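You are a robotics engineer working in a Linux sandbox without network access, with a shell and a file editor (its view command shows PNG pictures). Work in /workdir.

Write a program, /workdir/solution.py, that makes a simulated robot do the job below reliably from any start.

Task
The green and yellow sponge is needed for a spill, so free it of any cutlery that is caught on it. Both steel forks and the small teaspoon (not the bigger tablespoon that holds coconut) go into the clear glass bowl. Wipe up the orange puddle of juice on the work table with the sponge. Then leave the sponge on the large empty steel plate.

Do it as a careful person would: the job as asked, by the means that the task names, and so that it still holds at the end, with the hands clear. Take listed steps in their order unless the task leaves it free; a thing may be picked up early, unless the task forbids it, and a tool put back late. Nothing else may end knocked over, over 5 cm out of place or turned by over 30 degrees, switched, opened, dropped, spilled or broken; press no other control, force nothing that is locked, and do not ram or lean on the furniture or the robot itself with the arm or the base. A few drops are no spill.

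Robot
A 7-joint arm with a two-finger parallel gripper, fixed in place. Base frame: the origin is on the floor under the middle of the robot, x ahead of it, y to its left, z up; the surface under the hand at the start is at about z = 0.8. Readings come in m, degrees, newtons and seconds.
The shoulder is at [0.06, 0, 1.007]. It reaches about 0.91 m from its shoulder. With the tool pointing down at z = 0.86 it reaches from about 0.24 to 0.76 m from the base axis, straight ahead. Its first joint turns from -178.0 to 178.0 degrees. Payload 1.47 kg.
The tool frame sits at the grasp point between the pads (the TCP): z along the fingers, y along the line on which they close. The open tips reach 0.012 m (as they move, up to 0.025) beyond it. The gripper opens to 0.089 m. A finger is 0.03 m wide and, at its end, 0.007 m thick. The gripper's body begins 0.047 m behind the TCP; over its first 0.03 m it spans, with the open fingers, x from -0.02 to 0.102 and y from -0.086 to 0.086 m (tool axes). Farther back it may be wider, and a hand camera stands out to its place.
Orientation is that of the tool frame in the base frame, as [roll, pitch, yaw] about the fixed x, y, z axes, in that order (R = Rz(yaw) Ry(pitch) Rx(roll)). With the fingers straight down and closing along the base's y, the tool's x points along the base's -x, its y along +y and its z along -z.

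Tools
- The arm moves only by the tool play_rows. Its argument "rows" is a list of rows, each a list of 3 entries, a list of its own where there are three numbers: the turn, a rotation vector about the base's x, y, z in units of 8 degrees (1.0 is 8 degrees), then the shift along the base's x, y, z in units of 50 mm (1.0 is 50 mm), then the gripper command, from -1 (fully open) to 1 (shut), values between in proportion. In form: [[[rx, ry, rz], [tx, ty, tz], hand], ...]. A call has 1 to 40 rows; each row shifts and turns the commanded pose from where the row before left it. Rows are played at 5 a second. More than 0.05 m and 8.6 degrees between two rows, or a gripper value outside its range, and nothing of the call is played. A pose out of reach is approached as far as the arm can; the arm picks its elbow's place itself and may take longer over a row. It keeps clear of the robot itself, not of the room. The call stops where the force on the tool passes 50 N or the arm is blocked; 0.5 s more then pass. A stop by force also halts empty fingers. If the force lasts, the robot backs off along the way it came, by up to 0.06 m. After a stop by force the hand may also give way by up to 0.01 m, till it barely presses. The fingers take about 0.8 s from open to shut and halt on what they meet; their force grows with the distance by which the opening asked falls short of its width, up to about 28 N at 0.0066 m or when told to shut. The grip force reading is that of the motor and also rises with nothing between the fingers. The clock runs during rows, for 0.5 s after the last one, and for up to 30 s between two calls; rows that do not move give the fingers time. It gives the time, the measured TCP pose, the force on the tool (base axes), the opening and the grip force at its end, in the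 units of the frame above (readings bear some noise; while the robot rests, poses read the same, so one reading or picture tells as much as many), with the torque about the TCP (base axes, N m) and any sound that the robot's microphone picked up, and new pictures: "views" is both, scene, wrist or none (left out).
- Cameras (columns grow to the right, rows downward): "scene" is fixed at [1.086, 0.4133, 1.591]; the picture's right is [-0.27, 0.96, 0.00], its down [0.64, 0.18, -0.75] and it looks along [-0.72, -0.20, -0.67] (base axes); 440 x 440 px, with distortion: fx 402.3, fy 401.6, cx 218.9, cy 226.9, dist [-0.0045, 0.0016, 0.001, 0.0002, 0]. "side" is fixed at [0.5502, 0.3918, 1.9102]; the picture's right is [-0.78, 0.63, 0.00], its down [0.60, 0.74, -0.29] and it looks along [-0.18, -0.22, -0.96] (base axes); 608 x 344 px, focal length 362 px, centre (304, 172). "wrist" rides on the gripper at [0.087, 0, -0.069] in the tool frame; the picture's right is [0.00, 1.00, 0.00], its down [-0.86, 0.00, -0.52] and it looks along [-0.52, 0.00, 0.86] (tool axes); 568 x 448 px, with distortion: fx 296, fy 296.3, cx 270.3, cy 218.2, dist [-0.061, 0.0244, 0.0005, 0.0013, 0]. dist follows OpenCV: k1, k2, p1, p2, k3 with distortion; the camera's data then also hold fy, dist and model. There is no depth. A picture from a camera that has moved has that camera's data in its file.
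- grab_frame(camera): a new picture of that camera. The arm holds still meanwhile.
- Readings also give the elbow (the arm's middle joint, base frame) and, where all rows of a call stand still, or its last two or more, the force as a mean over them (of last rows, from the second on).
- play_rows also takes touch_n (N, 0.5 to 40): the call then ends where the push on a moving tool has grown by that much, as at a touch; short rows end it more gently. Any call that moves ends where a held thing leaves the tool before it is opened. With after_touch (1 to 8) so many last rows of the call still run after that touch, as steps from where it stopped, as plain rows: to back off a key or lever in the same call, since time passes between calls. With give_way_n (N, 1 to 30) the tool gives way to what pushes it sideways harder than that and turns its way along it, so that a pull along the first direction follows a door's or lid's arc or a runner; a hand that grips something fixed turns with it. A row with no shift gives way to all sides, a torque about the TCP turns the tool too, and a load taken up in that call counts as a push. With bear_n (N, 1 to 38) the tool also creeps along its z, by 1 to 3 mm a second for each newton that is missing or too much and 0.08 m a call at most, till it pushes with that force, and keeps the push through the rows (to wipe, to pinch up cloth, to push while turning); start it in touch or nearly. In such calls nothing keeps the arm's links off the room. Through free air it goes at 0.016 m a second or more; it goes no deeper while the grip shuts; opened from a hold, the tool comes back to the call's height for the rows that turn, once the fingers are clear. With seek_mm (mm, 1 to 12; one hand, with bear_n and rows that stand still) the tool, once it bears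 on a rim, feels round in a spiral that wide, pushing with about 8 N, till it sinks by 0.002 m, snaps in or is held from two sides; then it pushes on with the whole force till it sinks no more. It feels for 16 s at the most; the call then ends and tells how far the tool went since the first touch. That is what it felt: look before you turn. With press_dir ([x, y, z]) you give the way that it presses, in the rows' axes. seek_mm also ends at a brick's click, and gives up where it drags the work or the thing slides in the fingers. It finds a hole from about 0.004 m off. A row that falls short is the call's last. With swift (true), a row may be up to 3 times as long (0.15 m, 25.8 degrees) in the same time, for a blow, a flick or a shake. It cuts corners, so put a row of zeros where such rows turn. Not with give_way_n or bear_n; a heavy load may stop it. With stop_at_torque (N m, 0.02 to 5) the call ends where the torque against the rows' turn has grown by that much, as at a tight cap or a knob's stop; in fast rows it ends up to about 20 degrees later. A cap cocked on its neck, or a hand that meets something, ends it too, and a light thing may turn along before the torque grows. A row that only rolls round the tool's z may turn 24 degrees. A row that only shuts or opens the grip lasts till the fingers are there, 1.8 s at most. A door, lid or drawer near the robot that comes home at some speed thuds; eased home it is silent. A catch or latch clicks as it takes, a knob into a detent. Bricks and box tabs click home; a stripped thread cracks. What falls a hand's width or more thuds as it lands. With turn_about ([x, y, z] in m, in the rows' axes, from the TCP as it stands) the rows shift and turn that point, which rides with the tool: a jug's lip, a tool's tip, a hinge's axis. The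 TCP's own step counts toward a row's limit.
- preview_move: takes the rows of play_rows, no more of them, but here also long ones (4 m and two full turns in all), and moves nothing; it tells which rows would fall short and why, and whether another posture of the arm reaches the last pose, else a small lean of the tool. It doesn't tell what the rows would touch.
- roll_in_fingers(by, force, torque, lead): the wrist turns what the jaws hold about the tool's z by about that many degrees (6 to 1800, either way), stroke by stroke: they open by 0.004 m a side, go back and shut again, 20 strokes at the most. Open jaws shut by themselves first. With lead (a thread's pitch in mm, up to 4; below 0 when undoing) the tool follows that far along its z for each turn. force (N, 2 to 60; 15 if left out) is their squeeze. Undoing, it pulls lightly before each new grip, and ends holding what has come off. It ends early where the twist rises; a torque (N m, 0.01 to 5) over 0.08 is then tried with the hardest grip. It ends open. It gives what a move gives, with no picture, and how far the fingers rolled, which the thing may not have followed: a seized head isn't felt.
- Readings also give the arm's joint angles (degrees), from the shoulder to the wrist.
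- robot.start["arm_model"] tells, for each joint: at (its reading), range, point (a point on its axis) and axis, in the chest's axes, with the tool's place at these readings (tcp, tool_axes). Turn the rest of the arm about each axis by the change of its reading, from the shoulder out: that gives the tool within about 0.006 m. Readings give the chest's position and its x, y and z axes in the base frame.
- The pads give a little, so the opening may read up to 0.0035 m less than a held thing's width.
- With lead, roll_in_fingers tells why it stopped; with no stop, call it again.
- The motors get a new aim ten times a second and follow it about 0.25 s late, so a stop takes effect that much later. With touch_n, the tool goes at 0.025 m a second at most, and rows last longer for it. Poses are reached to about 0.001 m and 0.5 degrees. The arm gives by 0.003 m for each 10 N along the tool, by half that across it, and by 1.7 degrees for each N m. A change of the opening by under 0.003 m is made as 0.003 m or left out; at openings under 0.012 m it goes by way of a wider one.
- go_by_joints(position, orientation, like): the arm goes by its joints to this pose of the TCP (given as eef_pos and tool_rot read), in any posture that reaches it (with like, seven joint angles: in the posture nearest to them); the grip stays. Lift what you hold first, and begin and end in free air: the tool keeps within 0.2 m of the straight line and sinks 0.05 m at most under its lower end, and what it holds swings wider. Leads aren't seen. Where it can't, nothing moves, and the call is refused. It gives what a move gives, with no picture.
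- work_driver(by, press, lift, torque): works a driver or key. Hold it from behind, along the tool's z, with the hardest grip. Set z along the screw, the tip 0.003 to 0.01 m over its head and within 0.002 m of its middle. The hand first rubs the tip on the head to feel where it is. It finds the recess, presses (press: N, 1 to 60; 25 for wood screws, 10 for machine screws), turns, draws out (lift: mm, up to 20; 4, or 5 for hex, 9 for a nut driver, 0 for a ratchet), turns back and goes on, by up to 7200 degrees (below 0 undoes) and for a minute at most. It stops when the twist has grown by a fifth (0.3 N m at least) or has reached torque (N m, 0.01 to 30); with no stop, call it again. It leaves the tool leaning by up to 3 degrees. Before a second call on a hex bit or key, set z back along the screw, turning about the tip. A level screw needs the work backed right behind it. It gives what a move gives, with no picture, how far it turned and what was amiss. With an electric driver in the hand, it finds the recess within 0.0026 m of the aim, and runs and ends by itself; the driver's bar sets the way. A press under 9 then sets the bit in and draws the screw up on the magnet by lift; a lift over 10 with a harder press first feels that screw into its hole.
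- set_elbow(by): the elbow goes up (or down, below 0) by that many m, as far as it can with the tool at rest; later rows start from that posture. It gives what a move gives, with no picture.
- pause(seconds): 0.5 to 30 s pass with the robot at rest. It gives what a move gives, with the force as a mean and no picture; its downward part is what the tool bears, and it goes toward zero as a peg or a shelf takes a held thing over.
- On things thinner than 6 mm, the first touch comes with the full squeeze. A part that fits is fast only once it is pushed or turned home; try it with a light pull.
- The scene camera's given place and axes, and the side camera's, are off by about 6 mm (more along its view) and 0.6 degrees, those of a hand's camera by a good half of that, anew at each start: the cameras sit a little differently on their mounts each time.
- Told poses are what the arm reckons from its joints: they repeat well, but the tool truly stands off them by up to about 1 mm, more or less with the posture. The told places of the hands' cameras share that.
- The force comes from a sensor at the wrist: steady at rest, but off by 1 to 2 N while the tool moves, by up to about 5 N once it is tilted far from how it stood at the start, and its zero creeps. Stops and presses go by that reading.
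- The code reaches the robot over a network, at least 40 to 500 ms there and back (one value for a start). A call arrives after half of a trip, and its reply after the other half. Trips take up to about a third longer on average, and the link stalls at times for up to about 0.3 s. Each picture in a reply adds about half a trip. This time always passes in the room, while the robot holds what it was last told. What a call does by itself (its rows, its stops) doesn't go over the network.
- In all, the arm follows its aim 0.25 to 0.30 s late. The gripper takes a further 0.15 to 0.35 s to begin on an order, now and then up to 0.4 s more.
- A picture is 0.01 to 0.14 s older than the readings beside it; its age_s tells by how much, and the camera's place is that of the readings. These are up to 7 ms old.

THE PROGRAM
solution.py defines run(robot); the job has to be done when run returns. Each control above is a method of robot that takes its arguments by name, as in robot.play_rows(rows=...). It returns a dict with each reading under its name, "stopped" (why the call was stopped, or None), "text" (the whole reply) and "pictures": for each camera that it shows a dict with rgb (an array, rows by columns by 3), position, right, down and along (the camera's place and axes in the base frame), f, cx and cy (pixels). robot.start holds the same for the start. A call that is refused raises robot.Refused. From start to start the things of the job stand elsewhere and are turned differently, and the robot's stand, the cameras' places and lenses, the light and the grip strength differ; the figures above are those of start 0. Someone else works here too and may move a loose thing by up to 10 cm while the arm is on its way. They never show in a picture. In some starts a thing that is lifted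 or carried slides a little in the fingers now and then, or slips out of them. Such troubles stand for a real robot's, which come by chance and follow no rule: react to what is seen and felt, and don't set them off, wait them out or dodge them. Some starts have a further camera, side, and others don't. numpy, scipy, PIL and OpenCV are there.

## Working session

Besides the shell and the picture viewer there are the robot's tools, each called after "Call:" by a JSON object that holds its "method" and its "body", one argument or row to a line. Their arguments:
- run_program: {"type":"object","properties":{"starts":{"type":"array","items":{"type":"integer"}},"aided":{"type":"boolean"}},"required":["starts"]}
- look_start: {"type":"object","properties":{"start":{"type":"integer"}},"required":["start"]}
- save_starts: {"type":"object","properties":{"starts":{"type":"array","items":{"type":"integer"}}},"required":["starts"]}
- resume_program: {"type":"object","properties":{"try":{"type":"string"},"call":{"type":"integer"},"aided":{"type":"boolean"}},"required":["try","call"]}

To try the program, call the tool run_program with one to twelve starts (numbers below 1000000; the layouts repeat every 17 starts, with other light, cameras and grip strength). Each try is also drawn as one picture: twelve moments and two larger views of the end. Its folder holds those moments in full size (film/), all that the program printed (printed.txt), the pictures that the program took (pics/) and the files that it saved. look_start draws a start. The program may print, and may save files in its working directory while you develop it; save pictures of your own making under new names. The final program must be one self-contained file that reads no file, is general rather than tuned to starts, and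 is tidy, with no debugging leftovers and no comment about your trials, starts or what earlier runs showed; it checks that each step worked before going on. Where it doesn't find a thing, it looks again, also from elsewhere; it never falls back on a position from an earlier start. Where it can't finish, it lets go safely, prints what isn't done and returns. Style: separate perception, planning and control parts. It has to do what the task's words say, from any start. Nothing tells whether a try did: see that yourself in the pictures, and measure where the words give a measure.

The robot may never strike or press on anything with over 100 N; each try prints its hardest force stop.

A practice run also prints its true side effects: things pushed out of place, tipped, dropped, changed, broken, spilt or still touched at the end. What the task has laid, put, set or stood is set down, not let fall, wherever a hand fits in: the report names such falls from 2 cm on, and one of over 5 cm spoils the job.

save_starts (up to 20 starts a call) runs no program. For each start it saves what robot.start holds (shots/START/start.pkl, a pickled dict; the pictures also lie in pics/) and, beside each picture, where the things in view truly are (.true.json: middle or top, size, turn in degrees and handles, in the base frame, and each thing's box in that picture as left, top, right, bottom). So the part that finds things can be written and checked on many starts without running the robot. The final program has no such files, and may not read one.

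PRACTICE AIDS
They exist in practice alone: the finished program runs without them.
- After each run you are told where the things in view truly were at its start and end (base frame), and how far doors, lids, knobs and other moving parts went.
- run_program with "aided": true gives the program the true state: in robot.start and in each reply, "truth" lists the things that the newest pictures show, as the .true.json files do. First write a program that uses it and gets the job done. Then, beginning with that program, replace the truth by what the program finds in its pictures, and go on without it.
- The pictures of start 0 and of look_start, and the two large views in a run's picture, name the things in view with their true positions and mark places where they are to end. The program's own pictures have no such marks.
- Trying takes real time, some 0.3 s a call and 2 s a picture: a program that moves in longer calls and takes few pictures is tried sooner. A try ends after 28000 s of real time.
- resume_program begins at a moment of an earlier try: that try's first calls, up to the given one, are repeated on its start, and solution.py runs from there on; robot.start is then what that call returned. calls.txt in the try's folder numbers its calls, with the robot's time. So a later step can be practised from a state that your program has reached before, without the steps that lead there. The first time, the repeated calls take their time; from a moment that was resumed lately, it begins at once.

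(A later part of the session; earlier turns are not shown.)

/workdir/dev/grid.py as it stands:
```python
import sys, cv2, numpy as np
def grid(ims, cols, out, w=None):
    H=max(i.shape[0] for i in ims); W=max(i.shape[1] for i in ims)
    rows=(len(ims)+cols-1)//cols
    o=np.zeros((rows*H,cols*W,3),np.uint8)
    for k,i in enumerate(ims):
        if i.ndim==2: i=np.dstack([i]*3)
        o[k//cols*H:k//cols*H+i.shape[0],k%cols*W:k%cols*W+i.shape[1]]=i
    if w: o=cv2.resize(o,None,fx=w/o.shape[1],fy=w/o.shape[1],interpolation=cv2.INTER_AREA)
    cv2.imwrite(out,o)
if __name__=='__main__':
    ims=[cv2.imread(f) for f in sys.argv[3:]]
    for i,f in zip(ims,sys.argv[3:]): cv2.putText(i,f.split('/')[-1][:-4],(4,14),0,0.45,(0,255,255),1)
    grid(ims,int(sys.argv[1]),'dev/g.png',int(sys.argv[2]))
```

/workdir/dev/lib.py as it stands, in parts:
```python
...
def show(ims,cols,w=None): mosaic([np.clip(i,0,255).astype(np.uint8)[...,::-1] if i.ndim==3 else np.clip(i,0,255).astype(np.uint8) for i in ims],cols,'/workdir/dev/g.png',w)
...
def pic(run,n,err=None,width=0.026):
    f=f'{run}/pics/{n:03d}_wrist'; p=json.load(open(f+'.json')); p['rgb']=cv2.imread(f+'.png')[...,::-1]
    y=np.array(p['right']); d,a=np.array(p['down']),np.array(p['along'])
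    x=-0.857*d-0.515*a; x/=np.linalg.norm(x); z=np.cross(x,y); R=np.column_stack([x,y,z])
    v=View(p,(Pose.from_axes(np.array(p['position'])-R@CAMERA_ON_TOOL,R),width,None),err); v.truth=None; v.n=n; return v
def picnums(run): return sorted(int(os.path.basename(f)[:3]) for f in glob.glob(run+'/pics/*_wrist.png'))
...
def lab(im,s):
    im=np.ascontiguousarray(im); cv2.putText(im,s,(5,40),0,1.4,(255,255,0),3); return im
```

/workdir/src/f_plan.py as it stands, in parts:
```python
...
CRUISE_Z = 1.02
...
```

Call:
{"method": "run_program", "body": {
  "starts": [50014,50015,50016,50017,50018,50019,50020,50021,50022,50023,50024,50025]
}}

```text
start 50014: the program ran to its end; ended at 331 s after 148 calls; force stops 0; side effects: none; picture: runs/036_start50014/film.png
truly, at the start (base frame, m): fork middle [0.364, 0.262, 0.838], turned -45.0 degrees; glass mixing bowl middle [0.563, -0.045, 0.844], turned -107.0 degrees; teaspoon middle [0.34, 0.232, 0.838], turned -45.0 degrees; fork middle [0.403, 0.431, 0.811], turned -119.0 degrees; sponge middle [0.347, 0.247, 0.816]; draining plate middle [0.297, 0.58, 0.809], turned -45.0 degrees
truly, at the end (base frame, m): fork middle [0.595, -0.023, 0.858], turned -144.0 degrees; glass mixing bowl middle [0.563, -0.045, 0.844], turned -107.0 degrees; teaspoon middle [0.556, -0.067, 0.835], turned 104.0 degrees; fork middle [0.588, -0.069, 0.868], turned 175.0 degrees; sponge middle [0.296, 0.581, 0.82]; draining plate middle [0.297, 0.58, 0.809], turned -45.0 degrees; pulse button middle [0.43, 0.687, 0.874], slid to -0.0 (shut 0.0, open 0.004); speed dial middle [0.389, 0.721, 0.868], turned to 0.0 degrees (shut 0.0, open 135.0); kitchen scale tare button middle [0.114, 0.688, 0.819], slid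 to -0.0 (shut 0.0, open 0.002); grinder jar lid middle [0.53, 0.601, 0.823], turned -45.0 degrees; kitchen scale middle [0.131, 0.788, 0.809], turned -42.0 degrees; lid latch middle [0.614, 0.381, 0.904], slid to 0.0 (shut 0.0, open 0.009); mixer grinder middle [0.472, 0.784, 0.876], turned -45.0 degrees
truly, parts that move: lid latch slides from 0 (shut) to 9 (open) mm: 0 at the start, 0 to 0 on the way, 0 at the end; jar spindle turns from 0 (shut) to 360 (open) degrees: -0 at the start, -0 to -0 on the way, -0 at the end; pulse button slides from 0 (shut) to 4 (open) mm: -0 at the start, -0 to -0 on the way, -0 at the end; speed dial turns from 0 (shut) to 135 (open) degrees: 0 at the start, 0 to 0 on the way, 0 at the end; kitchen scale tare button slides from 0 (shut) to 2 (open) mm: -0 at the start, -0 to -0 on the way, -0 at the end

start 50015: the program ran to its end; ended at 403 s after 158 calls; force stops 0; side effects: none; picture: runs/036_start50015/film.png
truly, at the start (base frame, m): fork middle [0.364, 0.333, 0.838], turned -45.0 degrees; glass mixing bowl middle [0.663, 0.007, 0.844], turned 34.0 degrees; teaspoon middle [0.34, 0.303, 0.838], turned -45.0 degrees; fork middle [0.592, 0.535, 0.811], turned -119.0 degrees; sponge middle [0.347, 0.318, 0.816]; draining plate middle [0.338, 0.564, 0.809], turned -126.0 degrees
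truly, at the end (base frame, m): fork middle [0.7, 0.019, 0.858], turned -160.0 degrees; glass mixing bowl middle [0.663, 0.007, 0.844], turned 34.0 degrees; teaspoon middle [0.676, -0.004, 0.835], turned 131.0 degrees; fork middle [0.693, -0.022, 0.862], turned 159.0 degrees; sponge middle [0.334, 0.561, 0.82]; draining plate middle [0.338, 0.564, 0.809], turned -126.0 degrees; lid latch middle [0.614, 0.451, 0.904], slid to 0.0 (shut 0.0, open 0.009); pulse button middle [0.43, 0.758, 0.874], slid to -0.0 (shut 0.0, open 0.004); speed dial middle [0.389, 0.792, 0.868], turned to 0.0 degrees (shut 0.0, open 135.0); grinder jar lid middle [0.53, 0.672, 0.823], turned -45.0 degrees; kitchen scale tare button middle [0.114, 0.758, 0.819], slid to -0.0 (shut 0.0, open 0.002); drive coupler middle [0.473, 0.856, 0.954], turned to -0.0 degrees (shut 0.0, open 360.0); grinder jar middle [0.665, 0.399, 0.856], turned -45.0 degrees; mixer grinder middle [0.472, 0.855, 0.876], turned -45.0 degrees; jar spindle middle [0.681, 0.383, 0.831], turned to -0.0 degrees (shut 0.0, open 360.0)
truly, parts that move: lid latch slides from 0 (shut) to 9 (open) mm: 0 at the start, 0 to 0 on the way, 0 at the end; jar spindle turns from 0 (shut) to 360 (open) degrees: -0 at the start, -0 to -0 on the way, -0 at the end; pulse button slides from 0 (shut) to 4 (open) mm: -0 at the start, -0 to -0 on the way, -0 at the end; speed dial turns from 0 (shut) to 135 (open) degrees: 0 at the start, 0 to 0 on the way, 0 at the end; kitchen scale tare button slides from 0 (shut) to 2 (open) mm: -0 at the start, -0 to -0 on the way, -0 at the end; drive coupler turns from 0 (shut) to 360 (open) degrees: -0 at the start, -0 to -0 on the way, -0 at the end

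start 50016: the program ran to its end; ended at 352 s after 155 calls; force stops 0; side effects: none; picture: runs/036_start50016/film.png
truly, at the start (base frame, m): fork middle [0.329, 0.297, 0.838], turned -45.0 degrees; glass mixing bowl middle [0.565, -0.033, 0.844], turned -179.0 degrees; teaspoon middle [0.304, 0.268, 0.838], turned -45.0 degrees; fork middle [0.245, 0.345, 0.811], turned 47.0 degrees; sponge middle [0.311, 0.283, 0.816]; draining plate middle [0.288, 0.583, 0.809], turned -46.0 degrees
truly, at the end (base frame, m): fork middle [0.597, -0.011, 0.859], turned -144.0 degrees; glass mixing bowl middle [0.565, -0.033, 0.844], turned -179.0 degrees; teaspoon middle [0.566, -0.054, 0.834], turned 121.0 degrees; fork middle [0.554, 0.001, 0.866], turned -106.0 degrees; sponge middle [0.289, 0.582, 0.82]; draining plate middle [0.288, 0.583, 0.809], turned -46.0 degrees; pulse button middle [0.395, 0.722, 0.874], slid to -0.0 (shut 0.0, open 0.004); speed dial middle [0.353, 0.757, 0.868], turned to 0.0 degrees (shut 0.0, open 135.0); grinder jar lid middle [0.495, 0.637, 0.823], turned -45.0 degrees; lid latch middle [0.578, 0.416, 0.904], slid to 0.0 (shut 0.0, open 0.009); kitchen scale tare button middle [0.078, 0.723, 0.819], slid to -0.0 (shut 0.0, open 0.002); drive coupler middle [0.438, 0.82, 0.954], turned to -0.0 degrees (shut 0.0, open 360.0); mixer grinder middle [0.437, 0.819, 0.876], turned -45.0 degrees; kitchen scale middle [0.095, 0.824, 0.809], turned -42.0 degrees; grinder jar middle [0.629, 0.364, 0.856], turned -45.0 degrees
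truly, parts that move: kitchen scale tare button slides from 0 (shut) to 2 (open) mm: -0 at the start, -0 to -0 on the way, -0 at the end; speed dial turns from 0 (shut) to 135 (open) degrees: 0 at the start, 0 to 0 on the way, 0 at the end; drive coupler turns from 0 (shut) to 360 (open) degrees: -0 at the start, -0 to -0 on the way, -0 at the end; lid latch slides from 0 (shut) to 9 (open) mm: 0 at the start, 0 to 0 on the way, 0 at the end; pulse button slides from 0 (shut) to 4 (open) mm: -0 at the start, -0 to -0 on the way, -0 at the end; jar spindle turns from 0 (shut) to 360 (open) degrees: -0 at the start, -0 to -0 on the way, -0 at the end

start 50017: the program ran to its end; ended at 343 s after 154 calls; force stops 0; side effects: none; picture: runs/036_start50017/film.png
truly, at the start (base frame, m): fork middle [0.364, 0.333, 0.838], turned -45.0 degrees; glass mixing bowl middle [0.606, 0.179, 0.844], turned 46.0 degrees; teaspoon middle [0.34, 0.303, 0.838], turned -45.0 degrees; fork middle [0.456, 0.261, 0.811], turned 46.0 degrees; sponge middle [0.347, 0.318, 0.816]; draining plate middle [0.297, 0.651, 0.809], turned -45.0 degrees; lid latch middle [0.614, 0.451, 0.904], slid to 0.0 (shut 0.0, open 0.009); grinder jar middle [0.665, 0.399, 0.856], turned -45.0 degrees; jar spindle middle [0.681, 0.383, 0.831], turned to -0.0 degrees (shut 0.0, open 360.0); coconut slice middle [0.744, 0.28, 0.806], turned -56.0 degrees; coconut slice middle [0.755, 0.277, 0.811], turned -57.0 degrees; coconut slice middle [0.763, 0.284, 0.808], turned -55.0 degrees
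truly, at the end (base frame, m): fork middle [0.64, 0.168, 0.858], turned 161.0 degrees; glass mixing bowl middle [0.602, 0.178, 0.844], turned 50.0 degrees; teaspoon middle [0.602, 0.195, 0.835], turned -141.0 degrees; fork middle [0.595, 0.209, 0.863], turned -91.0 degrees; sponge middle [0.295, 0.643, 0.82]; draining plate middle [0.297, 0.651, 0.809], turned -45.0 degrees; pulse button middle [0.43, 0.758, 0.874], slid to -0.0 (shut 0.0, open 0.004); speed dial middle [0.389, 0.792, 0.868], turned to 0.0 degrees (shut 0.0, open 135.0); kitchen scale tare button middle [0.114, 0.758, 0.819], slid to -0.0 (shut 0.0, open 0.002); grinder jar lid middle [0.53, 0.672, 0.823], turned -45.0 degrees; drive coupler middle [0.473, 0.856, 0.954], turned to -0.0 degrees (shut 0.0, open 360.0); lid latch middle [0.614, 0.451, 0.904], slid to 0.0 (shut 0.0, open 0.009); mixer grinder middle [0.472, 0.855, 0.876], turned -45.0 degrees; kitchen scale middle [0.13, 0.859, 0.809], turned -42.0 degrees
truly, parts that move: lid latch slides from 0 (shut) to 9 (open) mm: 0 at the start, 0 to 0 on the way, 0 at the end; jar spindle turns from 0 (shut) to 360 (open) degrees: -0 at the start, -0 to -0 on the way, -0 at the end; speed dial turns from 0 (shut) to 135 (open) degrees: 0 at the start, 0 to 0 on the way, 0 at the end; drive coupler turns from 0 (shut) to 360 (open) degrees: -0 at the start, -0 to -0 on the way, -0 at the end; pulse button slides from 0 (shut) to 4 (open) mm: -0 at the start, -0 to -0 on the way, -0 at the end; kitchen scale tare button slides from 0 (shut) to 2 (open) mm: -0 at the start, -0 to -0 on the way, -0 at the end

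start 50018: the program ran to its end; ended at 359 s after 146 calls; force stops 0; side effects: none; picture: runs/036_start50018/film.png
truly, at the start (base frame, m): fork middle [0.364, 0.262, 0.838], turned -45.0 degrees; glass mixing bowl middle [0.636, 0.042, 0.844], turned -52.0 degrees; teaspoon middle [0.34, 0.232, 0.838], turned -45.0 degrees; fork middle [0.448, 0.16, 0.811], turned 85.0 degrees; sponge middle [0.347, 0.247, 0.816]; draining plate middle [0.297, 0.58, 0.809], turned -45.0 degrees; lid latch middle [0.614, 0.38, 0.904], slid to 0.0 (shut 0.0, open 0.009)
truly, at the end (base frame, m): fork middle [0.675, 0.042, 0.859], turned -176.0 degrees; glass mixing bowl middle [0.636, 0.042, 0.844], turned -52.0 degrees; teaspoon middle [0.606, 0.043, 0.838], turned -45.0 degrees; fork middle [0.616, 0.009, 0.862], turned 80.0 degrees; sponge middle [0.298, 0.578, 0.82]; draining plate middle [0.297, 0.58, 0.809], turned -45.0 degrees; pulse button middle [0.431, 0.687, 0.874], slid to -0.0 (shut 0.0, open 0.004); speed dial middle [0.389, 0.721, 0.868], turned to 0.0 degrees (shut 0.0, open 135.0); kitchen scale tare button middle [0.114, 0.688, 0.819], slid to -0.0 (shut 0.0, open 0.002); grinder jar lid middle [0.53, 0.601, 0.823], turned -45.0 degrees; drive coupler middle [0.474, 0.785, 0.954], turned to -0.0 degrees (shut 0.0, open 360.0); lid latch middle [0.614, 0.38, 0.904], slid to 0.0 (shut 0.0, open 0.009); mixer grinder middle [0.473, 0.784, 0.876], turned -45.0 degrees; kitchen scale middle [0.131, 0.788, 0.809], turned -42.0 degrees
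truly, parts that move: lid latch slides from 0 (shut) to 9 (open) mm: 0 at the start, 0 to 0 on the way, 0 at the end; kitchen scale tare button slides from 0 (shut) to 2 (open) mm: -0 at the start, -0 to -0 on the way, -0 at the end; pulse button slides from 0 (shut) to 4 (open) mm: -0 at the start, -0 to -0 on the way, -0 at the end; speed dial turns from 0 (shut) to 135 (open) degrees: 0 at the start, 0 to 0 on the way, 0 at the end; drive coupler turns from 0 (shut) to 360 (open) degrees: -0 at the start, -0 to -0 on the way, -0 at the end; jar spindle turns from 0 (shut) to 360 (open) degrees: -0 at the start, -0 to -0 on the way, -0 at the end

start 50019: the program ran to its end; ended at 415 s after 170 calls; force stops 0; side effects: none; picture: runs/036_start50019/film.png
truly, at the start (base frame, m): fork middle [0.4, 0.297, 0.838], turned -45.0 degrees; glass mixing bowl middle [0.673, 0.034, 0.844], turned -36.0 degrees; teaspoon middle [0.375, 0.268, 0.838], turned -45.0 degrees; fork middle [0.476, 0.343, 0.811], turned 158.0 degrees; sponge middle [0.382, 0.283, 0.816]; draining plate middle [0.3, 0.639, 0.809], turned -51.0 degrees; lid latch middle [0.649, 0.416, 0.904], slid to 0.0 (shut 0.0, open 0.009)
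truly, at the end (base frame, m): fork middle [0.709, 0.011, 0.86], turned 160.0 degrees; glass mixing bowl middle [0.673, 0.034, 0.844], turned -36.0 degrees; teaspoon middle [0.684, 0.031, 0.834], turned -141.0 degrees; fork middle [0.658, 0.001, 0.861], turned 80.0 degrees; sponge middle [0.299, 0.636, 0.82]; draining plate middle [0.3, 0.639, 0.809], turned -51.0 degrees; kitchen scale tare button middle [0.149, 0.723, 0.819], slid to -0.0 (shut 0.0, open 0.002); pulse button middle [0.466, 0.722, 0.874], slid to -0.0 (shut 0.0, open 0.004); speed dial middle [0.424, 0.757, 0.868], turned to 0.0 degrees (shut 0.0, open 135.0); kitchen scale middle [0.166, 0.824, 0.809], turned -42.0 degrees; drive coupler middle [0.509, 0.82, 0.954], turned to -0.0 degrees (shut 0.0, open 360.0); grinder jar lid middle [0.565, 0.637, 0.823], turned -45.0 degrees; mixer grinder middle [0.508, 0.819, 0.876], turned -45.0 degrees; lid latch middle [0.649, 0.416, 0.904], slid to 0.0 (shut 0.0, open 0.009)
truly, parts that move: lid latch slides from 0 (shut) to 9 (open) mm: 0 at the start, 0 to 0 on the way, 0 at the end; jar spindle turns from 0 (shut) to 360 (open) degrees: -0 at the start, -0 to -0 on the way, -0 at the end; pulse button slides from 0 (shut) to 4 (open) mm: -0 at the start, -0 to -0 on the way, -0 at the end; speed dial turns from 0 (shut) to 135 (open) degrees: 0 at the start, 0 to 0 on the way, 0 at the end; drive coupler turns from 0 (shut) to 360 (open) degrees: -0 at the start, -0 to -0 on the way, -0 at the end; kitchen scale tare button slides from 0 (shut) to 2 (open) mm: -0 at the start, -0 to -0 on the way, -0 at the end

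start 50020: the program ran to its end; ended at 320 s after 148 calls; force stops 0; side effects: none; picture: runs/036_start50020/film.png
truly, at the start (base frame, m): fork middle [0.364, 0.333, 0.838], turned -45.0 degrees; glass mixing bowl middle [0.651, 0.071, 0.844], turned -145.0 degrees; teaspoon middle [0.34, 0.303, 0.838], turned -45.0 degrees; fork middle [0.635, 0.289, 0.811], turned -47.0 degrees; sponge middle [0.347, 0.318, 0.816]; draining plate middle [0.404, 0.511, 0.809], turned -138.0 degrees
truly, at the end (base frame, m): fork middle [0.692, 0.067, 0.859], turned -174.0 degrees; glass mixing bowl middle [0.651, 0.071, 0.844], turned -145.0 degrees; teaspoon middle [0.65, 0.089, 0.835], turned -106.0 degrees; fork middle [0.652, 0.035, 0.865], turned 125.0 degrees; sponge middle [0.404, 0.511, 0.82]; draining plate middle [0.404, 0.511, 0.809], turned -138.0 degrees; lid latch middle [0.614, 0.451, 0.904], slid to 0.0 (shut 0.0, open 0.009); grinder jar middle [0.665, 0.399, 0.856], turned -45.0 degrees; grinder jar lid middle [0.53, 0.672, 0.823], turned -45.0 degrees; jar spindle middle [0.681, 0.383, 0.831], turned to -0.0 degrees (shut 0.0, open 360.0)
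truly, parts that move: lid latch slides from 0 (shut) to 9 (open) mm: 0 at the start, 0 to 0 on the way, 0 at the end; jar spindle turns from 0 (shut) to 360 (open) degrees: -0 at the start, -0 to -0 on the way, -0 at the end; pulse button slides from 0 (shut) to 4 (open) mm: -0 at the start, -0 to -0 on the way, -0 at the end; speed dial turns from 0 (shut) to 135 (open) degrees: 0 at the start, 0 to 0 on the way, 0 at the end; kitchen scale tare button slides from 0 (shut) to 2 (open) mm: -0 at the start, -0 to -0 on the way, -0 at the end

start 50021: the program ran to its end; ended at 417 s after 164 calls; force stops 0; side effects: none; picture: runs/036_start50021/film.png
truly, at the start (base frame, m): fork middle [0.393, -0.023, 0.838], turned -90.0 degrees; glass mixing bowl middle [0.408, -0.423, 0.844], turned 157.0 degrees; teaspoon middle [0.355, -0.026, 0.838], turned -90.0 degrees; fork middle [0.561, 0.075, 0.811], turned -159.0 degrees; sponge middle [0.37, -0.02, 0.816]; draining plate middle [0.549, 0.282, 0.809], turned 105.0 degrees; lid latch middle [0.653, -0.115, 0.904], slid to 0.0 (shut 0.0, open 0.009)
truly, at the end (base frame, m): fork middle [0.445, -0.438, 0.859], turned 152.0 degrees; glass mixing bowl middle [0.408, -0.423, 0.844], turned 157.0 degrees; teaspoon middle [0.391, -0.406, 0.835], turned -78.0 degrees; fork middle [0.425, -0.402, 0.866], turned -150.0 degrees; sponge middle [0.547, 0.282, 0.82]; draining plate middle [0.549, 0.282, 0.809], turned 105.0 degrees; kitchen scale tare button middle [0.517, 0.455, 0.819], slid to -0.0 (shut 0.0, open 0.002); pulse button middle [0.74, 0.231, 0.874], slid to -0.0 (shut 0.0, open 0.004); speed dial middle [0.735, 0.285, 0.868], turned to 0.0 degrees (shut 0.0, open 135.0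); grinder jar lid middle [0.75, 0.1, 0.823], turned -90.0 degrees; kitchen scale middle [0.6, 0.515, 0.809], turned -87.0 degrees; drive coupler middle [0.84, 0.27, 0.954], turned to -0.0 degrees (shut 0.0, open 360.0); mixer grinder middle [0.838, 0.27, 0.876], turned -90.0 degrees; lid latch middle [0.653, -0.115, 0.904], slid to 0.0 (shut 0.0, open 0.009)
truly, parts that move: lid latch slides from 0 (shut) to 9 (open) mm: 0 at the start, 0 to 0 on the way, 0 at the end; jar spindle turns from 0 (shut) to 360 (open) degrees: -0 at the start, -0 to -0 on the way, -0 at the end; pulse button slides from 0 (shut) to 4 (open) mm: -0 at the start, -0 to -0 on the way, -0 at the end; drive coupler turns from 0 (shut) to 360 (open) degrees: -0 at the start, -0 to -0 on the way, -0 at the end; speed dial turns from 0 (shut) to 135 (open) degrees: 0 at the start, 0 to 0 on the way, 0 at the end; kitchen scale tare button slides from 0 (shut) to 2 (open) mm: -0 at the start, -0 to -0 on the way, -0 at the end

start 50022: the program ran to its end; ended at 398 s after 155 calls; force stops 0; side effects: none; picture: runs/036_start50022/film.png
truly, at the start (base frame, m): fork middle [0.393, -0.023, 0.838], turned -90.0 degrees; glass mixing bowl middle [0.322, -0.306, 0.844], turned -19.0 degrees; teaspoon middle [0.355, -0.026, 0.838], turned -90.0 degrees; fork middle [0.696, -0.027, 0.811], turned 160.0 degrees; sponge middle [0.37, -0.02, 0.816]; draining plate middle [0.543, 0.276, 0.809], turned 164.0 degrees; lid latch middle [0.653, -0.115, 0.904], slid to 0.0 (shut 0.0, open 0.009); grinder jar middle [0.652, -0.188, 0.856], turned -90.0 degrees; jar spindle middle [0.652, -0.211, 0.831], turned to -0.0 degrees (shut 0.0, open 360.0)
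truly, at the end (base frame, m): fork middle [0.348, -0.334, 0.858], turned 131.0 degrees; glass mixing bowl middle [0.322, -0.306, 0.844], turned -19.0 degrees; teaspoon middle [0.321, -0.283, 0.835], turned -118.0 degrees; fork middle [0.345, -0.281, 0.867], turned -171.0 degrees; sponge middle [0.542, 0.276, 0.82]; draining plate middle [0.543, 0.276, 0.809], turned 164.0 degrees; kitchen scale tare button middle [0.517, 0.455, 0.819], slid to -0.0 (shut 0.0, open 0.002); pulse button middle [0.74, 0.231, 0.874], slid to -0.0 (shut 0.0, open 0.004); speed dial middle [0.735, 0.285, 0.868], turned to 0.0 degrees (shut 0.0, open 135.0); grinder jar lid middle [0.75, 0.1, 0.823], turned -90.0 degrees; kitchen scale middle [0.6, 0.515, 0.809], turned -87.0 degrees; drive coupler middle [0.84, 0.27, 0.954], turned to -0.0 degrees (shut 0.0, open 360.0); mixer grinder middle [0.838, 0.27, 0.876], turned -90.0 degrees; lid latch middle [0.653, -0.115, 0.904], slid to 0.0 (shut 0.0, open 0.009)
truly, parts that move: lid latch slides from 0 (shut) to 9 (open) mm: 0 at the start, 0 to 0 on the way, 0 at the end; jar spindle turns from 0 (shut) to 360 (open) degrees: -0 at the start, -0 to -0 on the way, -0 at the end; pulse button slides from 0 (shut) to 4 (open) mm: -0 at the start, -0 to -0 on the way, -0 at the end; drive coupler turns from 0 (shut) to 360 (open) degrees: -0 at the start, -0 to -0 on the way, -0 at the end; speed dial turns from 0 (shut) to 135 (open) degrees: 0 at the start, 0 to 0 on the way, 0 at the end; kitchen scale tare button slides from 0 (shut) to 2 (open) mm: -0 at the start, -0 to -0 on the way, -0 at the end

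start 50023: the program ran to its end; ended at 420 s after 170 calls; force stops 0; side effects: none; picture: runs/036_start50023/film.png
truly, at the start (base frame, m): fork middle [0.393, 0.027, 0.838], turned -90.0 degrees; glass mixing bowl middle [0.286, -0.41, 0.844], turned 90.0 degrees; teaspoon middle [0.355, 0.024, 0.838], turned -90.0 degrees; fork middle [0.47, -0.157, 0.811], turned 126.0 degrees; sponge middle [0.37, 0.03, 0.816]; draining plate middle [0.53, 0.282, 0.809], turned -85.0 degrees
truly, at the end (base frame, m): fork middle [0.316, -0.435, 0.859], turned 139.0 degrees; glass mixing bowl middle [0.286, -0.41, 0.844], turned 90.0 degrees; teaspoon middle [0.271, -0.387, 0.837], turned -96.0 degrees; fork middle [0.305, -0.39, 0.867], turned -160.0 degrees; sponge middle [0.531, 0.282, 0.82]; draining plate middle [0.53, 0.282, 0.809], turned -85.0 degrees; speed dial middle [0.735, 0.335, 0.868], turned to 0.0 degrees (shut 0.0, open 135.0); kitchen scale tare button middle [0.517, 0.505, 0.819], slid to -0.0 (shut 0.0, open 0.002); grinder jar lid middle [0.75, 0.15, 0.823], turned -90.0 degrees; lid latch middle [0.653, -0.065, 0.904], slid to 0.0 (shut 0.0, open 0.009); kitchen scale middle [0.6, 0.565, 0.809], turned -87.0 degrees; mixer grinder middle [0.838, 0.32, 0.876], turned -90.0 degrees
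truly, parts that move: jar spindle turns from 0 (shut) to 360 (open) degrees: -0 at the start, -0 to -0 on the way, -0 at the end; lid latch slides from 0 (shut) to 9 (open) mm: 0 at the start, 0 to 0 on the way, 0 at the end; pulse button slides from 0 (shut) to 4 (open) mm: -0 at the start, -0 to -0 on the way, -0 at the end; speed dial turns from 0 (shut) to 135 (open) degrees: 0 at the start, 0 to 0 on the way, 0 at the end; drive coupler turns from 0 (shut) to 360 (open) degrees: -0 at the start, -0 to -0 on the way, -0 at the end; kitchen scale tare button slides from 0 (shut) to 2 (open) mm: -0 at the start, -0 to -0 on the way, -0 at the end

start 50024: the program ran to its end; ended at 359 s after 145 calls; force stops 0; side effects: none; picture: runs/036_start50024/film.png
truly, at the start (base frame, m): fork middle [0.393, -0.023, 0.838], turned -90.0 degrees; glass mixing bowl middle [0.305, -0.284, 0.844], turned -24.0 degrees; teaspoon middle [0.355, -0.026, 0.838], turned -90.0 degrees; fork middle [0.509, -0.016, 0.811], turned -114.0 degrees; sponge middle [0.37, -0.02, 0.816]; draining plate middle [0.527, 0.223, 0.809], turned 91.0 degrees; lid latch middle [0.653, -0.115, 0.904], slid to 0.0 (shut 0.0, open 0.009); coconut slice middle [0.624, -0.328, 0.806], turned -101.0 degrees; coconut slice middle [0.629, -0.339, 0.811], turned -102.0 degrees; grinder jar middle [0.652, -0.188, 0.856], turned -90.0 degrees; jar spindle middle [0.652, -0.211, 0.831], turned to -0.0 degrees (shut 0.0, open 360.0); tablespoon middle [0.621, -0.395, 0.809], turned -101.0 degrees; coconut slice middle [0.64, -0.34, 0.808], turned -101.0 degrees
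truly, at the end (base frame, m): fork middle [0.292, -0.32, 0.858], turned 72.0 degrees; glass mixing bowl middle [0.305, -0.284, 0.844], turned -24.0 degrees; teaspoon middle [0.314, -0.255, 0.838], turned -151.0 degrees; fork middle [0.324, -0.247, 0.862], turned -92.0 degrees; sponge middle [0.528, 0.224, 0.82]; draining plate middle [0.527, 0.223, 0.809], turned 91.0 degrees; kitchen scale tare button middle [0.517, 0.455, 0.819], slid to -0.0 (shut 0.0, open 0.002); lid latch middle [0.653, -0.115, 0.904], slid to 0.0 (shut 0.0, open 0.009); grinder jar lid middle [0.75, 0.1, 0.823], turned -90.0 degrees; kitchen scale middle [0.6, 0.515, 0.809], turned -87.0 degrees; mixer grinder middle [0.838, 0.27, 0.876], turned -90.0 degrees
truly, parts that move: lid latch slides from 0 (shut) to 9 (open) mm: 0 at the start, 0 to 0 on the way, 0 at the end; jar spindle turns from 0 (shut) to 360 (open) degrees: -0 at the start, -0 to -0 on the way, -0 at the end; pulse button slides from 0 (shut) to 4 (open) mm: -0 at the start, -0 to -0 on the way, -0 at the end; speed dial turns from 0 (shut) to 135 (open) degrees: 0 at the start, 0 to 0 on the way, 0 at the end; drive coupler turns from 0 (shut) to 360 (open) degrees: -0 at the start, -0 to -0 on the way, -0 at the end; kitchen scale tare button slides from 0 (shut) to 2 (open) mm: -0 at the start, -0 to -0 on the way, -0 at the end

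start 50025: the program ran to its end; ended at 336 s after 146 calls; force stops 0; side effects: none; picture: runs/036_start50025/film.png
truly, at the start (base frame, m): fork middle [0.329, 0.297, 0.838], turned -45.0 degrees; glass mixing bowl middle [0.621, 0.054, 0.844], turned 176.0 degrees; teaspoon middle [0.305, 0.268, 0.838], turned -45.0 degrees; fork middle [0.495, 0.447, 0.811], turned 30.0 degrees; sponge middle [0.311, 0.283, 0.816]; draining plate middle [0.202, 0.605, 0.809], turned -134.0 degrees
truly, at the end (base frame, m): fork middle [0.652, 0.079, 0.858], turned -137.0 degrees; glass mixing bowl middle [0.623, 0.053, 0.844], turned 173.0 degrees; teaspoon middle [0.639, 0.043, 0.834], turned 161.0 degrees; fork middle [0.655, 0.04, 0.865], turned -177.0 degrees; sponge middle [0.205, 0.605, 0.82]; draining plate middle [0.202, 0.605, 0.809], turned -134.0 degrees; kitchen scale tare button middle [0.079, 0.723, 0.819], slid to -0.0 (shut 0.0, open 0.002); pulse button middle [0.395, 0.722, 0.874], slid to -0.0 (shut 0.0, open 0.004); speed dial middle [0.354, 0.757, 0.868], turned to 0.0 degrees (shut 0.0, open 135.0); kitchen scale middle [0.095, 0.824, 0.809], turned -42.0 degrees; grinder jar lid middle [0.495, 0.636, 0.823], turned -45.0 degrees; drive coupler middle [0.438, 0.82, 0.954], turned to -0.0 degrees (shut 0.0, open 360.0); lid latch middle [0.578, 0.416, 0.904], slid to 0.0 (shut 0.0, open 0.009); mixer grinder middle [0.437, 0.819, 0.876], turned -45.0 degrees
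truly, parts that move: kitchen scale tare button slides from 0 (shut) to 2 (open) mm: -0 at the start, -0 to -0 on the way, -0 at the end; pulse button slides from 0 (shut) to 4 (open) mm: -0 at the start, -0 to -0 on the way, -0 at the end; speed dial turns from 0 (shut) to 135 (open) degrees: 0 at the start, 0 to 0 on the way, 0 at the end; drive coupler turns from 0 (shut) to 360 (open) degrees: -0 at the start, -0 to -0 on the way, -0 at the end; lid latch slides from 0 (shut) to 9 (open) mm: 0 at the start, 0 to 0 on the way, 0 at the end; jar spindle turns from 0 (shut) to 360 (open) degrees: -0 at the start, -0 to -0 on the way, -0 at the end
```

```bash
cd /workdir && head -5 runs/036_start50019/calls.txt | cut -c1-250; ls runs/036_start50019 runs/036_start50019/film; for r in runs/036_*; do echo $r $(wc -c < $r/printed.txt) pics $(ls $r/pics/*_wrist.png | wc -l); done
cat > dev/t73.py <<'E'
exec(open('/workdir/dev/lib.py').read())
ims=[]
for run in sorted(glob.glob(sys.argv[1])):
    ns=picnums(run); vs=[pic(run,n) for n in ns[-14:]]
    prs=[(a,b) for i,a in enumerate(vs) for b in vs[i+1:] if np.linalg.norm(a.place-b.place)<0.012 and (a.axes*b.axes).sum()>2.99 and abs(a.tool[0].place[2]-CRUISE_Z)<0.004]
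    print(run,[(a.n,b.n) for a,b in prs])
    if prs:
        a,b=prs[0][0],prs[-1][1]
        ims+=[lab(a.rgb[:300,100:460]*1.2,run[-5:]),lab(b.rgb[:300,100:460]*1.2,'after')]
show(ims,6,1800)
E
python3 dev/t73.py 'runs/036_*'
```

```text
1 2.4 s play_rows
2 9.3 s play_rows
3 9.6 s grab_frame
4 12.4 s play_rows
5 14.6 s go_by_joints
runs/036_start50019:
calls.txt
film
film.png
pics
printed.txt
solution.py

runs/036_start50019/film:
00_0s.png
01_20s.png
02_69s.png
03_93s.png
04_112s.png
05_142s.png
06_159s.png
07_192s.png
08_233s.png
09_301s.png
10_360s.png
11_415s.png
runs/036_start50014 0 pics 35
runs/036_start50015 0 pics 41
runs/036_start50016 0 pics 37
runs/036_start50017 0 pics 35
runs/036_start50018 0 pics 35
runs/036_start50019 0 pics 40
runs/036_start50020 0 pics 37
runs/036_start50021 0 pics 40
runs/036_start50022 0 pics 37
runs/036_start50023 0 pics 42
runs/036_start50024 0 pics 35
runs/036_start50025 0 pics 35
runs/036_start50014 [(134, 164)]
runs/036_start50015 [(147, 177)]
runs/036_start50016 [(144, 172)]
runs/036_start50017 [(142, 172)]
runs/036_start50018 [(134, 165)]
runs/036_start50019 [(160, 190)]
runs/036_start50020 [(136, 165)]
runs/036_start50021 [(156, 186)]
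runs/036_start50022 [(146, 176)]
runs/036_start50023 [(161, 190)]
runs/036_start50024 [(134, 165)]
runs/036_start50025 [(134, 163)]
```

View /workdir/dev/g.png

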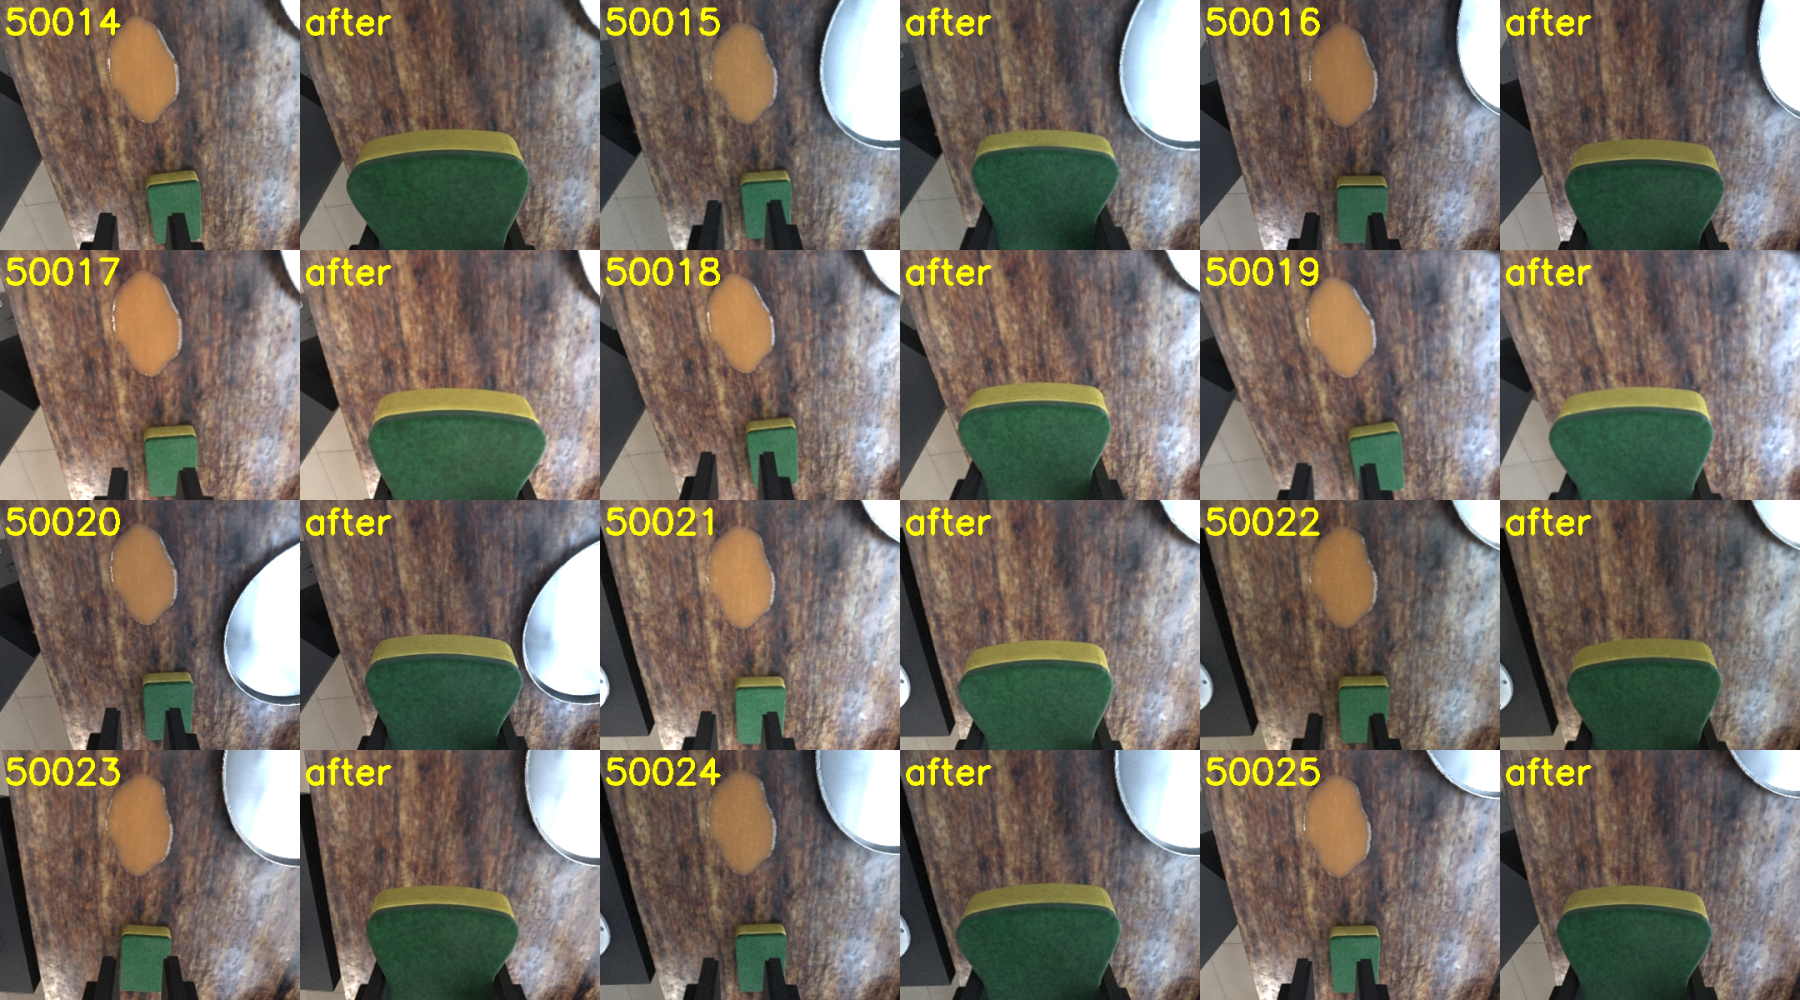

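```bash
cd /workdir && cat > dev/t74.py <<'E'
exec(open('/workdir/dev/lib.py').read())
ims=[]
for run in sys.argv[1:]:
    ns=picnums(run); ns=ns[9:-9]
    row=[lab(pic(run,n).rgb*1.2,'%s %d'%(run[-2:],n)) for n in ns]
    ims+=row+[np.zeros_like(row[0])]*(-len(row)%12)
show(ims,12,2000)
E
python3 dev/t74.py runs/036_start50015 runs/036_start50019 runs/036_start50021 runs/036_start50023; grep -c . runs/036_start50023/calls.txt; cut -d' ' -f4- runs/036_*/calls.txt | sort | uniq -c
```

```text
170
     84 go_by_joints
    437 grab_frame
   1239 play_rows
     99 preview_move
```

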